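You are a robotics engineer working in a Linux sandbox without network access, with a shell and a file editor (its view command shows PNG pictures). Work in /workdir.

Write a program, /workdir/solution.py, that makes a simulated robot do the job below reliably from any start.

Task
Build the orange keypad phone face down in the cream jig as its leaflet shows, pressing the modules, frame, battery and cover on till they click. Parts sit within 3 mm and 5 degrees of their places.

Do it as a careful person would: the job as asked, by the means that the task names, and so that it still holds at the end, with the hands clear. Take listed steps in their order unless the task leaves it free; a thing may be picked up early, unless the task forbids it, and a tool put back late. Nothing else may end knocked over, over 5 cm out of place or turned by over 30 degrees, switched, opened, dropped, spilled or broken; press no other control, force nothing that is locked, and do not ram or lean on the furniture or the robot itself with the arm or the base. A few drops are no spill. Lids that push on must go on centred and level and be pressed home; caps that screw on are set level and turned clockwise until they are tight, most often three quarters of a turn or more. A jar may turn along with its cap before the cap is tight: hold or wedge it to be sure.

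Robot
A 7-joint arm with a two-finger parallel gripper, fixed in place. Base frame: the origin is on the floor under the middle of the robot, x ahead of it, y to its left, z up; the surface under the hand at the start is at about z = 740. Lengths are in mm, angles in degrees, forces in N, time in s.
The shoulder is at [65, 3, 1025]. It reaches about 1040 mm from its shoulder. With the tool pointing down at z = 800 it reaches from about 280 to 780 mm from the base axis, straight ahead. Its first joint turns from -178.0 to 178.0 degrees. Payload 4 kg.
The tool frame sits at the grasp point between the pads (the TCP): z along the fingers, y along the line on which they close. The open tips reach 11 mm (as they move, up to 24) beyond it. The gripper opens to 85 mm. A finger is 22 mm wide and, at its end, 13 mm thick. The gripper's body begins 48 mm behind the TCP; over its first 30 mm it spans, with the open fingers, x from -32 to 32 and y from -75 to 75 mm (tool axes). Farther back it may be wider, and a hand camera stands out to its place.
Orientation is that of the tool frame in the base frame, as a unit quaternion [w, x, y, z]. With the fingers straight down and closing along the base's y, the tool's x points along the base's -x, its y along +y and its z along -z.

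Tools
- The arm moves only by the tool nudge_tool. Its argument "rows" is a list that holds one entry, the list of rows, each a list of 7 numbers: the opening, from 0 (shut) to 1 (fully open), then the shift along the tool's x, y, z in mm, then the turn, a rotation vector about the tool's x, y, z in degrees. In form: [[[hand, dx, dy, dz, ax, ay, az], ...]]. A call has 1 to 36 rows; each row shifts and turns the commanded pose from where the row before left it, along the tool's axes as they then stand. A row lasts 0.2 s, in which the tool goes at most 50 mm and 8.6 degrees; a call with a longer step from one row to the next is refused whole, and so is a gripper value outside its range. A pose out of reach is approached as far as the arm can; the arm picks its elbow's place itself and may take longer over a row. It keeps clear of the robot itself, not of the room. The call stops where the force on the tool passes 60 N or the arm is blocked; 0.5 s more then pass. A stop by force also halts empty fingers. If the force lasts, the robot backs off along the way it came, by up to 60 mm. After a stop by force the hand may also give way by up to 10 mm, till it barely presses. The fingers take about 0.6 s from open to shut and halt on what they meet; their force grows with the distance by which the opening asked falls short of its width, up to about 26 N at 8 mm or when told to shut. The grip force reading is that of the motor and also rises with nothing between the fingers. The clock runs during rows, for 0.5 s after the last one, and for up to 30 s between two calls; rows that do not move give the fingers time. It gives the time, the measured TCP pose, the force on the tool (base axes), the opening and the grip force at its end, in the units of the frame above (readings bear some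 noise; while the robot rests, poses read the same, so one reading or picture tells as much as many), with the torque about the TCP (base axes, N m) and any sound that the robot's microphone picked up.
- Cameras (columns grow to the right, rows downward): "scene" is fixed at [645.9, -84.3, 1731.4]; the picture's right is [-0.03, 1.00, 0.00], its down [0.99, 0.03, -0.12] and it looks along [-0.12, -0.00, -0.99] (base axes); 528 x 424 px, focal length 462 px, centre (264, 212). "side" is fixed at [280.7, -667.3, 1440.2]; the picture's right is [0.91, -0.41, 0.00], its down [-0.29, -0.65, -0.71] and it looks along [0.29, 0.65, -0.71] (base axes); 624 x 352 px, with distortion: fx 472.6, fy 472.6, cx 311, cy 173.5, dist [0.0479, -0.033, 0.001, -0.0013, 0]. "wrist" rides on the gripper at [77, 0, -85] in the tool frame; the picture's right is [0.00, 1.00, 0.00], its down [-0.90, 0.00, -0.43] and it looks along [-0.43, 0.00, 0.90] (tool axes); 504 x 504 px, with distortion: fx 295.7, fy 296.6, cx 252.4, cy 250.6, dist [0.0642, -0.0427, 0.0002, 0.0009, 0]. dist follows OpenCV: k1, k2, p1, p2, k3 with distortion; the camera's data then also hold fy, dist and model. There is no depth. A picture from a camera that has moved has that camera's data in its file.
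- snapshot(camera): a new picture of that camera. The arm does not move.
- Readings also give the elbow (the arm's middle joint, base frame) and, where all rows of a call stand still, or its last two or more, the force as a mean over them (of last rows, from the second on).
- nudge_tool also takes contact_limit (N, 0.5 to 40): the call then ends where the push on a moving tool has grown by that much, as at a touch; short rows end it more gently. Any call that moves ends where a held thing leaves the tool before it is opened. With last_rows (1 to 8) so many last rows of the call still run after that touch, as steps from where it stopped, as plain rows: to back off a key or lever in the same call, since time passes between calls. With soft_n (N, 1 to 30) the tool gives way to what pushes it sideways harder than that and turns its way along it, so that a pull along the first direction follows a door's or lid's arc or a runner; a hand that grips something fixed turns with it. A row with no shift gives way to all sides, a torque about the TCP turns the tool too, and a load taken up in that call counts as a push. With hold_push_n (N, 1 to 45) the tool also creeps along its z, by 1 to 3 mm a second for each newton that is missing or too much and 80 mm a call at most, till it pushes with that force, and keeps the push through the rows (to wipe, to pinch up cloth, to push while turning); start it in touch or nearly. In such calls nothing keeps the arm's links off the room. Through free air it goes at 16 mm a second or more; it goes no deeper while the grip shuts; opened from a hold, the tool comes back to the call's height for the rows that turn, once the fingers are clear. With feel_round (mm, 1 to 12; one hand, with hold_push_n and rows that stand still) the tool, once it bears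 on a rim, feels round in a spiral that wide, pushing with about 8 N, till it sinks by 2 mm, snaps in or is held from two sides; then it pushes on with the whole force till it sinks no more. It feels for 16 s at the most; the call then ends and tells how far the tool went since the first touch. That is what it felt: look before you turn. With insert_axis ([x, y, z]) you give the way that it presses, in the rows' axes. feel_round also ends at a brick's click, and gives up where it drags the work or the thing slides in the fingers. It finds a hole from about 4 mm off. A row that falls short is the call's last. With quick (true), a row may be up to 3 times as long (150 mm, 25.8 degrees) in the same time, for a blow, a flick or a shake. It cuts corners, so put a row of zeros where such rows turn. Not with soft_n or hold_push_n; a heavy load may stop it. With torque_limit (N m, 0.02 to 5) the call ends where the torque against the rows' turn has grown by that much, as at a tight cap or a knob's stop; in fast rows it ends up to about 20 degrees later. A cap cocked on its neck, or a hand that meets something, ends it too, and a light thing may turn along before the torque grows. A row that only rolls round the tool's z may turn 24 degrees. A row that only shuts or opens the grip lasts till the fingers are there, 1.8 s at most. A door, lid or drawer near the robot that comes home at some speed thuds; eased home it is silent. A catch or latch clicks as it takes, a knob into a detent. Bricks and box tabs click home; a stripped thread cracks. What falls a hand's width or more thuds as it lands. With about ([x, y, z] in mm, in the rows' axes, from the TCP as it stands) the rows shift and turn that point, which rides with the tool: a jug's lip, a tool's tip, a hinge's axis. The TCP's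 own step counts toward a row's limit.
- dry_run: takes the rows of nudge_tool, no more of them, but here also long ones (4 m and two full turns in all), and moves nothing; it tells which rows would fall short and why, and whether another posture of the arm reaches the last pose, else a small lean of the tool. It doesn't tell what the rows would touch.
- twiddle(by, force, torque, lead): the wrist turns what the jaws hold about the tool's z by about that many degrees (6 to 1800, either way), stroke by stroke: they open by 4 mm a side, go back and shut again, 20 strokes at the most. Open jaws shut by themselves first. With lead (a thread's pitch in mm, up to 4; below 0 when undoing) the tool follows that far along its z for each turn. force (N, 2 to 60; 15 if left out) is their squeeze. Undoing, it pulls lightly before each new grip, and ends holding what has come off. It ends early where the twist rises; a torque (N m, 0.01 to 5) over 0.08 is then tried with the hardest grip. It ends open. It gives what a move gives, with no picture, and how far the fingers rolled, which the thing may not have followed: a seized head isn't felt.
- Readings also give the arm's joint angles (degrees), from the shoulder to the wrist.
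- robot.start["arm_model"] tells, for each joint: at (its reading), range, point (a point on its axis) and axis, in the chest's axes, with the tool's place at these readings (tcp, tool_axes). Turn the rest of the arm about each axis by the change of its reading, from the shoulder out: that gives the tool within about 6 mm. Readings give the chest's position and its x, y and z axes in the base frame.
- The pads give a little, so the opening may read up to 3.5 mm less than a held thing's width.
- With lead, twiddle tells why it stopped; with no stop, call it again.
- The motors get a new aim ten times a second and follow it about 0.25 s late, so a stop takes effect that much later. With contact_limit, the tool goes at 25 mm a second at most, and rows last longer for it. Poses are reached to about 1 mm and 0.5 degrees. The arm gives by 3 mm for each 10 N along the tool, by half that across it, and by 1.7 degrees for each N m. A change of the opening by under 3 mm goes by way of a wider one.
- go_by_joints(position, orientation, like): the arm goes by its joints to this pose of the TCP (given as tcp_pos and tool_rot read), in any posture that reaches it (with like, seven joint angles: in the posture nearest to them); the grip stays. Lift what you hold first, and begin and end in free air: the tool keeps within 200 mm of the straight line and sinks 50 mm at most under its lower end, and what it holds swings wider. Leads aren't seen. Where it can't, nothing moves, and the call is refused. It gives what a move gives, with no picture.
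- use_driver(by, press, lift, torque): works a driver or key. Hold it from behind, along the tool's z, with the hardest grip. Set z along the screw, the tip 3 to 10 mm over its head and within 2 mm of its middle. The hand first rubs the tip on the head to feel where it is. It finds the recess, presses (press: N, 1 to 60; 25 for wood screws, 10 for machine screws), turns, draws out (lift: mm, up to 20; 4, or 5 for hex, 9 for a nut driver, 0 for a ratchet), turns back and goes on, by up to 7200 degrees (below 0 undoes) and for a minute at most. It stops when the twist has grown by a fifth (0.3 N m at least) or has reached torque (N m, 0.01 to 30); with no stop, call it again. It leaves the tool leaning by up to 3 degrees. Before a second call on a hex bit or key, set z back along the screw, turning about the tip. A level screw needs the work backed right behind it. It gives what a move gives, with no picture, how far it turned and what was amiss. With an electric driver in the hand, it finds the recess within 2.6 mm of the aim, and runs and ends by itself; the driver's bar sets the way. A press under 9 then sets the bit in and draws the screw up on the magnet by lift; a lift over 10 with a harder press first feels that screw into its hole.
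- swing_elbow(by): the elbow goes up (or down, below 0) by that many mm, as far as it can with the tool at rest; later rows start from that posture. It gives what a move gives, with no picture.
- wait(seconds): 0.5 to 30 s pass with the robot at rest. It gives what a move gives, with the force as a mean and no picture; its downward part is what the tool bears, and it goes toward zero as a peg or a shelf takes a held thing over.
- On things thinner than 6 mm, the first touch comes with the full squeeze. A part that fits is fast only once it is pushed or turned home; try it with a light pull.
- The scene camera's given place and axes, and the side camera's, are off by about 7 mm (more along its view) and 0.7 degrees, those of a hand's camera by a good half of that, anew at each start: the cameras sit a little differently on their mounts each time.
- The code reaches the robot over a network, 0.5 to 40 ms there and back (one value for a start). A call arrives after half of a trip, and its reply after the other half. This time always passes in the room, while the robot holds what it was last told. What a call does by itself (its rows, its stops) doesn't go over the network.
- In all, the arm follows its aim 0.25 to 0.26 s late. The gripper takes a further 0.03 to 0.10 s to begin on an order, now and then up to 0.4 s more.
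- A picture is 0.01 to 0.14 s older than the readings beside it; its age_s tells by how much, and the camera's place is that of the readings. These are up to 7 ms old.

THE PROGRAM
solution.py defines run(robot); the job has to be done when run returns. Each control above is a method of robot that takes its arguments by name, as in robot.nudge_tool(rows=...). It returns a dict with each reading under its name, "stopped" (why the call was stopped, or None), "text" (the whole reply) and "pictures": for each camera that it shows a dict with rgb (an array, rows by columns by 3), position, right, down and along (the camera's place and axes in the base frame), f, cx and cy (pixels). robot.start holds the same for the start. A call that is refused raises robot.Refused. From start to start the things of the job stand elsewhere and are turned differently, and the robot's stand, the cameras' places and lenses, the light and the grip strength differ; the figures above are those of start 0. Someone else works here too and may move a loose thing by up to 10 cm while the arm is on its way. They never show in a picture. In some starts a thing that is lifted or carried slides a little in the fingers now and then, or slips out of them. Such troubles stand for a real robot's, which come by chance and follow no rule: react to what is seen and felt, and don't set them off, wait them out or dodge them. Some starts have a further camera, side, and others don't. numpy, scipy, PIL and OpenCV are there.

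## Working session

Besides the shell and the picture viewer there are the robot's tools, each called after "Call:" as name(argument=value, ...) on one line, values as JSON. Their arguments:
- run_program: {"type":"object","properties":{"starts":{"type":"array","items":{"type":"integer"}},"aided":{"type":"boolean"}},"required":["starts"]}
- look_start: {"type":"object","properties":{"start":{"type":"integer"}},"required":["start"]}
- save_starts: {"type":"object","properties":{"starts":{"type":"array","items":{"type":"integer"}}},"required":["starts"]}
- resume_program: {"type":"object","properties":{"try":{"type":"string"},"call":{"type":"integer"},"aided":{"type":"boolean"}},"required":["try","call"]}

Start 0 reads:
clock: 0.0
tcp_pos: [471.1, -55.0, 1071.0]
tool_rot: [0.001, 0.001, 1.0, 0.0]
wrist_force: [-0.6, -0.3, -0.4]
torque: [0.0, 0.0, 0.02]
width: 84.9
grasp_force: 0.0
joint angles: [121.5, -43.0, 82.9, 86.8, 43.1, 97.1, 145.4]
elbow: [216.2, -233.3, 1332.7]
chest position: [0.1, -0.1, 1024.8]
chest axes: [[1.0, -0.0004, 0.0], [0.0004, 1.0, 0.0], [0.0, 0.0, 1.0]]
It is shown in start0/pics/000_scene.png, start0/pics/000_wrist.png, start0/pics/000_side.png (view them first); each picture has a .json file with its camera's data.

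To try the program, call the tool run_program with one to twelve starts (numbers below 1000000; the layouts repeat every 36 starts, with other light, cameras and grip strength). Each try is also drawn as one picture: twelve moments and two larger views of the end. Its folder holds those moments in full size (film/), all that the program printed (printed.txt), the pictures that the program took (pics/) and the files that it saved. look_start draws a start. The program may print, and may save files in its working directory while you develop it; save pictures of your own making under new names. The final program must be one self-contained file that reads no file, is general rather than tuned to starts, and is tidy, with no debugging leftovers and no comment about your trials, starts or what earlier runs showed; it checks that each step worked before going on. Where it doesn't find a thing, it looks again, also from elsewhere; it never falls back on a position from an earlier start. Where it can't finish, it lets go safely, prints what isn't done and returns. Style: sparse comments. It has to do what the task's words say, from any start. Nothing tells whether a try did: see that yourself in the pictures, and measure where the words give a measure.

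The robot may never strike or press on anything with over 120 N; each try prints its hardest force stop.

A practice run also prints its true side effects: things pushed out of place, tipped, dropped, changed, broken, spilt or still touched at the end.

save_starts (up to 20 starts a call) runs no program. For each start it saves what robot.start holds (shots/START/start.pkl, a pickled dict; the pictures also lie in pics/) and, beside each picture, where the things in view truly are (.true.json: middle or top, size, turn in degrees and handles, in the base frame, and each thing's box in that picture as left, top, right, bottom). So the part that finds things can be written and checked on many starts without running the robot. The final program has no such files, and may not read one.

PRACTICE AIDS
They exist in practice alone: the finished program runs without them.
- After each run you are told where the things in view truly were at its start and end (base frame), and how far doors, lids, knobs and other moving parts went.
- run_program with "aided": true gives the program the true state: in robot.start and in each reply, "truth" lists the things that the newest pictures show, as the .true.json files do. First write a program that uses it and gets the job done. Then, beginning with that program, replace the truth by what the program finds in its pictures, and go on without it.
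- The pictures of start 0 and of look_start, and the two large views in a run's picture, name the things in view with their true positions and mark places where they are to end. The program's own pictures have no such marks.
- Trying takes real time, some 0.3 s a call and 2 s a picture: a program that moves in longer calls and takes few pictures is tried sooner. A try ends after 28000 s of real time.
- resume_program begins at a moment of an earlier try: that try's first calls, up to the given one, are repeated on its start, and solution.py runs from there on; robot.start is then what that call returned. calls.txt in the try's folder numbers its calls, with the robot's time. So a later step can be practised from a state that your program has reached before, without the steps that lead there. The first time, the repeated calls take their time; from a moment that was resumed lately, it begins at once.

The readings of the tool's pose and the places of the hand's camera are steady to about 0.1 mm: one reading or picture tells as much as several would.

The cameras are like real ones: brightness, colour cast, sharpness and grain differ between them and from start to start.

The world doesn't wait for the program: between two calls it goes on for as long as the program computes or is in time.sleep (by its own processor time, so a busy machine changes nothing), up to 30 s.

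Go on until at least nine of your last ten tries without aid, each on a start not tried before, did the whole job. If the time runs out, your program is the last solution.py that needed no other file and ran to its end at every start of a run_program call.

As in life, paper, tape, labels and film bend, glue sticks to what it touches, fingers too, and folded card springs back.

```bash
cd /workdir; ls -laR . | head -50; cat start0/pics/*.json; nproc; free -g; python3 -c "import cv2, scipy, numpy; print(cv2.__version__, scipy.__version__, numpy.__version__)"
```

```text
.:
total 16
drwxr-xr-x  4 agent agent 4096 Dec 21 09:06 .
drwxr-xr-x 22 root  root  4096 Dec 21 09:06 ..
drwxr-xr-x  2 agent agent 4096 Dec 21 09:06 pics
drwxr-xr-x  3 agent agent 4096 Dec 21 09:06 start0

./pics:
total 8
drwxr-xr-x 2 agent agent 4096 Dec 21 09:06 .
drwxr-xr-x 4 agent agent 4096 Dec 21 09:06 ..

./start0:
total 12
drwxr-xr-x 3 agent agent 4096 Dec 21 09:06 .
drwxr-xr-x 4 agent agent 4096 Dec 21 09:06 ..
drwxr-xr-x 2 agent agent 4096 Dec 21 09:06 pics

./start0/pics:
total 996
drwxr-xr-x 2 agent agent   4096 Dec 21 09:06 .
drwxr-xr-x 3 agent agent   4096 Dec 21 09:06 ..
-rw-r--r-- 1 agent agent    194 Jan  1  1970 000_scene.json
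-rw-r--r-- 1 agent agent 303991 Jan  1  1970 000_scene.png
-rw-r--r-- 1 agent agent    274 Jan  1  1970 000_side.json
-rw-r--r-- 1 agent agent 336439 Jan  1  1970 000_side.png
-rw-r--r-- 1 agent agent    268 Jan  1  1970 000_wrist.json
-rw-r--r-- 1 agent agent 348385 Jan  1  1970 000_wrist.png
{"position": [645.9, -84.3, 1731.4], "right": [-0.0263, 0.9997, 0.0], "down": [0.993, 0.0261, -0.1155], "along": [-0.1155, -0.003, -0.9933], "f": 462.0, "cx": 264.0, "cy": 212.0, "age_s": 0.128}{"position": [280.7, -667.3, 1440.2], "right": [0.9141, -0.4054, 0.0], "down": [-0.2867, -0.6464, -0.7071], "along": [0.2867, 0.6464, -0.7071], "f": 472.6, "cx": 311.0, "cy": 173.5, "fy": 472.6, "dist": [0.0479, -0.033, 0.001, -0.0013, 0], "model": "radial", "age_s": 0.105}{"position": [394.2, -54.4, 1154.8], "right": [0.0014, 1.0, 0.0005], "down": [0.902, -0.0015, 0.4317], "along": [0.4317, -0.0002, -0.902], "f": 295.7, "cx": 252.4, "cy": 250.6, "fy": 296.6, "dist": [0.0642, -0.0427, 0.0002, 0.0009, 0], "model": "radial", "age_s": 0.1}2
               total        used        free      shared  buff/cache   available
Mem:               3           0           3           0           0           3
Swap:              0           0           0
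4.12.0 1.16.1 2.3.5
```

View /workdir/start0/pics/000_scene.png

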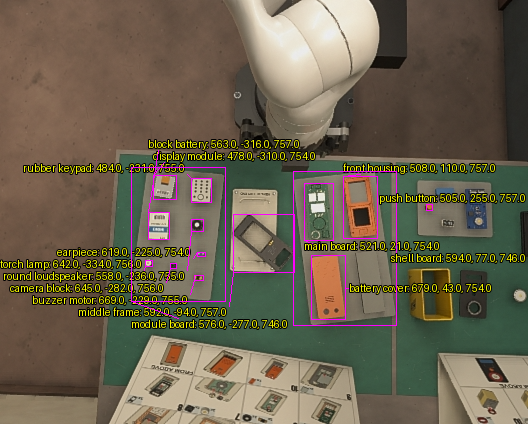

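View /workdir/start0/pics/000_wrist.png

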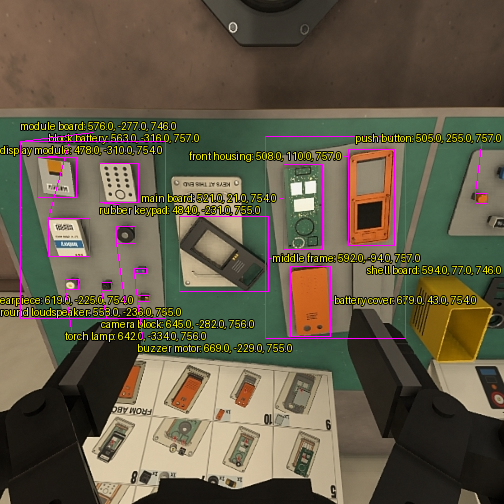

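View /workdir/start0/pics/000_side.png

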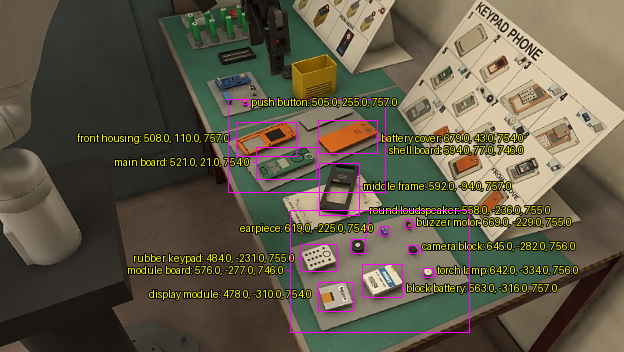

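Call:
save_starts(starts=[0,1,2,3,4,5,6,7,8,9,10,11,12,13,14,15,16,17])

```text
shots/0: start.pkl, pics/000_scene.true.json, pics/000_wrist.true.json, pics/000_side.true.json
shots/1: start.pkl, pics/000_scene.true.json, pics/000_wrist.true.json, pics/000_side.true.json
shots/2: start.pkl, pics/000_scene.true.json, pics/000_wrist.true.json, pics/000_side.true.json
shots/3: start.pkl, pics/000_scene.true.json, pics/000_wrist.true.json, pics/000_side.true.json
shots/4: start.pkl, pics/000_scene.true.json, pics/000_wrist.true.json, pics/000_side.true.json
shots/5: start.pkl, pics/000_scene.true.json, pics/000_wrist.true.json, pics/000_side.true.json
shots/6: start.pkl, pics/000_scene.true.json, pics/000_wrist.true.json, pics/000_side.true.json
shots/7: start.pkl, pics/000_scene.true.json, pics/000_wrist.true.json, pics/000_side.true.json
shots/8: start.pkl, pics/000_scene.true.json, pics/000_wrist.true.json, pics/000_side.true.json
shots/9: start.pkl, pics/000_scene.true.json, pics/000_wrist.true.json, pics/000_side.true.json
shots/10: start.pkl, pics/000_scene.true.json, pics/000_wrist.true.json, pics/000_side.true.json
shots/11: start.pkl, pics/000_scene.true.json, pics/000_wrist.true.json, pics/000_side.true.json
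shots/12: start.pkl, pics/000_scene.true.json, pics/000_wrist.true.json, pics/000_side.true.json
shots/13: start.pkl, pics/000_scene.true.json, pics/000_wrist.true.json, pics/000_side.true.json
shots/14: start.pkl, pics/000_scene.true.json, pics/000_wrist.true.json, pics/000_side.true.json
shots/15: start.pkl, pics/000_scene.true.json, pics/000_wrist.true.json, pics/000_side.true.json
shots/16: start.pkl, pics/000_scene.true.json, pics/000_wrist.true.json, pics/000_side.true.json
shots/17: start.pkl, pics/000_scene.true.json, pics/000_wrist.true.json, pics/000_side.true.json
```

Call:
save_starts(starts=[18,19,20,21,22,23,24,25,26,27,28,29,30,31,32,33,34,35])

```text
shots/18: start.pkl, pics/000_scene.true.json, pics/000_wrist.true.json, pics/000_side.true.json
shots/19: start.pkl, pics/000_scene.true.json, pics/000_wrist.true.json, pics/000_side.true.json
shots/20: start.pkl, pics/000_scene.true.json, pics/000_wrist.true.json, pics/000_side.true.json
shots/21: start.pkl, pics/000_scene.true.json, pics/000_wrist.true.json, pics/000_side.true.json
shots/22: start.pkl, pics/000_scene.true.json, pics/000_wrist.true.json, pics/000_side.true.json
shots/23: start.pkl, pics/000_scene.true.json, pics/000_wrist.true.json, pics/000_side.true.json
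shots/24: start.pkl, pics/000_scene.true.json, pics/000_wrist.true.json, pics/000_side.true.json
shots/25: start.pkl, pics/000_scene.true.json, pics/000_wrist.true.json, pics/000_side.true.json
shots/26: start.pkl, pics/000_scene.true.json, pics/000_wrist.true.json, pics/000_side.true.json
shots/27: start.pkl, pics/000_scene.true.json, pics/000_wrist.true.json, pics/000_side.true.json
shots/28: start.pkl, pics/000_scene.true.json, pics/000_wrist.true.json, pics/000_side.true.json
shots/29: start.pkl, pics/000_scene.true.json, pics/000_wrist.true.json, pics/000_side.true.json
shots/30: start.pkl, pics/000_scene.true.json, pics/000_wrist.true.json, pics/000_side.true.json
shots/31: start.pkl, pics/000_scene.true.json, pics/000_wrist.true.json, pics/000_side.true.json
shots/32: start.pkl, pics/000_scene.true.json, pics/000_wrist.true.json, pics/000_side.true.json
shots/33: start.pkl, pics/000_scene.true.json, pics/000_wrist.true.json, pics/000_side.true.json
shots/34: start.pkl, pics/000_scene.true.json, pics/000_wrist.true.json, pics/000_side.true.json
shots/35: start.pkl, pics/000_scene.true.json, pics/000_wrist.true.json, pics/000_side.true.json
```

```bash
cd /workdir; ls shots/0 shots/0/pics; cat shots/0/pics/000_scene.true.json; echo; python3 -c "
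import pickle
d=pickle.load(open('shots/0/start.pkl','rb'))
for k,v in d.items():
    if k=='pictures':
        for c,p in v.items(): print(c,{a:(b if a!='rgb' else b.shape) for a,b in p.items()})
    else: print(k,':',v)
"
```

```text
shots/0:
pics
start.pkl

shots/0/pics:
000_scene.json
000_scene.png
000_scene.true.json
000_side.json
000_side.png
000_side.true.json
000_wrist.json
000_wrist.png
000_wrist.true.json
{"time_s": 0.0, "things": [{"name": "front housing", "centre": [508.0, 110.0, 757.0], "size": [56.0, 128.0, 10.0], "yaw": -82.0, "tilt": 0, "foot_top_z": [752.0, 762.0], "box": [343, 176, 377, 238]}, {"name": "rubber keypad", "centre": [484.0, -231.0, 755.0], "size": [40.0, 50.0, 6.0], "yaw": -91.0, "tilt": 0, "foot_top_z": [752.0, 758.0], "box": [191, 178, 211, 202]}, {"name": "display module", "centre": [478.0, -310.0, 754.0], "size": [40.0, 46.0, 4.0], "yaw": -98.0, "tilt": 0, "foot_top_z": [752.0, 756.0], "box": [153, 175, 176, 199]}, {"name": "earpiece", "centre": [619.0, -225.0, 754.0], "size": [16.0, 8.0, 4.0], "yaw": -89.0, "tilt": 0, "foot_top_z": [752.0, 756.0], "box": [197, 252, 205, 256]}, {"name": "main board", "centre": [521.0, 21.0, 754.0], "size": [51.0, 118.0, 3.0], "yaw": -84.0, "tilt": 0, "foot_top_z": [752.0, 755.0], "box": [304, 183, 333, 240]}, {"name": "round loudspeaker", "centre": [558.0, -236.0, 755.0], "size": [24.0, 24.0, 7.0], "yaw": -94.0, "tilt": 0, "foot_top_z": [752.0, 759.0], "box": [191, 219, 203, 231]}, {"name": "camera block", "centre": [645.0, -282.0, 756.0], "size": [12.0, 12.0, 8.0], "yaw": -88.0, "tilt": 0, "foot_top_z": [752.0, 760.0], "box": [170, 263, 176, 268]}, {"name": "torch lamp", "centre": [642.0, -334.0, 756.0], "size": [14.0, 14.0, 8.0], "yaw": -94.0, "tilt": 0, "foot_top_z": [752.0, 760.0], "box": [145, 260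, 152, 266]}, {"name": "buzzer motor", "centre": [669.0, -229.0, 755.0], "size": [18.0, 7.0, 5.0], "yaw": -99.0, "tilt": 0, "foot_top_z": [752.0, 757.0], "box": [194, 275, 203, 280]}, {"name": "middle frame", "centre": [592.0, -94.0, 757.0], "size": [56.0, 128.0, 14.0], "yaw": -38.0, "tilt": 4, "foot_top_z": [748.0, 765.0], "box": [233, 214, 294, 272]}, {"name": "block battery", "centre": [563.0, -316.0, 757.0], "size": [40.0, 56.0, 9.0], "yaw": -90.0, "tilt": 0, "foot_top_z": [752.0, 761.0], "box": [148, 212, 169, 239]}, {"name": "battery cover", "centre": [679.0, 43.0, 754.0], "size": [56.0, 128.0, 4.0], "yaw": -82.0, "tilt": 0, "foot_top_z": [751.0, 756.0], "box": [311, 255, 345, 319]}, {"name": "shell board", "centre": [594.0, 77.0, 746.0], "size": [180.0, 312.0, 12.0], "yaw": -82.0, "tilt": 0, "foot_top_z": [740.0, 752.0], "box": [293, 171, 396, 325]}, {"name": "module board", "centre": [576.0, -277.0, 746.0], "size": [170.0, 272.0, 12.0], "yaw": -94.0, "tilt": 0, "foot_top_z": [740.0, 752.0], "box": [131, 167, 225, 301]}, {"name": "push button", "centre": [505.0, 255.0, 757.0], "size": [12.0, 12.0, 10.0], "yaw": -90.0, "tilt": 0, "foot_top_z": [752.0, 762.0], "box": [426, 204, 432, 210]}]}
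stopped : None
text : clock: 0.0
tcp_pos: [471.1, -55.0, 1071.0]
tool_rot: [0.001, 0.001, 1.0, 0.0]
wrist_force: [-0.6, -0.3, -0.4]
torque: [0.0, 0.0, 0.02]
width: 84.9
grasp_force: 0.0
joint angles: [121.5, -43.0, 82.9, 86.8, 43.1, 97.1, 145.4]
elbow: [216.2, -233.3, 1332.7]
chest position: [0.1, -0.1, 1024.8]
chest axes: [[1.0, -0.0004, 0.0], [0.0004, 1.0, 0.0], [0.0, 0.0, 1.0]]
clock : 0.0
tcp_pos : [471.1, -55.0, 1071.0]
tool_rot : [0.001, 0.001, 1.0, 0.0]
wrist_force : [-0.6, -0.3, -0.4]
torque : [0.0, 0.0, 0.02]
width : 84.9
grasp_force : 0.0
joint angles : [121.5, -43.0, 82.9, 86.8, 43.1, 97.1, 145.4]
elbow : [216.2, -233.3, 1332.7]
chest position : [0.1, -0.1, 1024.8]
chest axes : [[1.0, -0.0004, 0.0], [0.0004, 1.0, 0.0], [0.0, 0.0, 1.0]]
scene {'position': array([ 645.9,  -84.3, 1731.4]), 'right': array([-0.0263,  0.9997,  0.    ]), 'down': array([ 0.993 ,  0.0261, -0.1155]), 'along': array([-0.1155, -0.003 , -0.9933]), 'f': 462.0, 'cx': 264.0, 'cy': 212.0, 'age_s': 0.128, 'rgb': (424, 528, 3)}
wrist {'position': array([ 394.2,  -54.4, 1154.8]), 'right': array([1.4e-03, 1.0e+00, 5.0e-04]), 'down': array([ 0.902 , -0.0015,  0.4317]), 'along': array([ 4.317e-01, -2.000e-04, -9.020e-01]), 'f': 295.7, 'cx': 252.4, 'cy': 250.6, 'fy': 296.6, 'dist': array([ 0.0642, -0.0427,  0.0002,  0.0009,  0.    ]), 'model': 'radial', 'age_s': 0.1, 'rgb': (504, 504, 3)}
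side {'position': array([ 280.7, -667.3, 1440.2]), 'right': array([ 0.9141, -0.4054,  0.    ]), 'down': array([-0.2867, -0.6464, -0.7071]), 'along': array([ 0.2867,  0.6464, -0.7071]), 'f': 472.6, 'cx': 311.0, 'cy': 173.5, 'fy': 472.6, 'dist': array([ 0.0479, -0.033 ,  0.001 , -0.0013,  0.    ]), 'model': 'radial', 'age_s': 0.105, 'rgb': (352, 624, 3)}
arm_model : {'at': [121.47, -43.05, 82.89, 86.78, 43.09, 97.13, 145.44], 'range': [[-175.0, 175.0], [-126.0, 126.0], [-175.0, 175.0], [2.0, 145.0], [-175.0, 175.0], [-117.0, 117.0], [-175.0, 175.0]], 'point': [[60.0, 0.0, -128.4], [64.6, 2.8, 0.0], [145.0, -116.4, 153.7], [216.9, -235.3, 311.8], [384.3, -114.8, 342.3], [470.8, -55.1, 355.6], [471.0, -54.9, 188.1]], 'axis': [[0.0, 0.0, 1.0], [-0.8529, -0.522, 0.0], [-0.3563, 0.5822, -0.7308], [-0.4841, 0.5539, 0.6774], [-0.8179, -0.5615, -0.1255], [-0.5659, 0.8245, -0.0006], [-0.0015, -0.0003, 1.0]], 'slides': [False, False, False, False, False, False, False], 'tcp': [471.2, -54.9, 46.1], 'tool_axes': [[-1.0, 0.0017, -0.0015], [0.0017, 1.0, 0.0003], [0.0015, 0.0003, -1.0]]}
```

```bash
cd /workdir; mkdir -p v; python3 -c "
from PIL import Image
ims=[Image.open(f'shots/{i}/pics/000_scene.png').crop((0,100,528,424)) for i in range(12)]
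W,H=ims[0].size
m=Image.new('RGB',(W*3,H*4))
for i,im in enumerate(ims): m.paste(im,((i%3)*W,(i//3)*H))
m.save('v/m.png')
Image.open('shots/0/pics/000_wrist.png').resize((1512,1512),Image.LANCZOS).save('v/w.png')
Image.open('shots/0/pics/000_side.png').crop((370,0,624,250)).resize((1270,1250),Image.LANCZOS).save('v/s.png')
"
```

```text
(no output)
```

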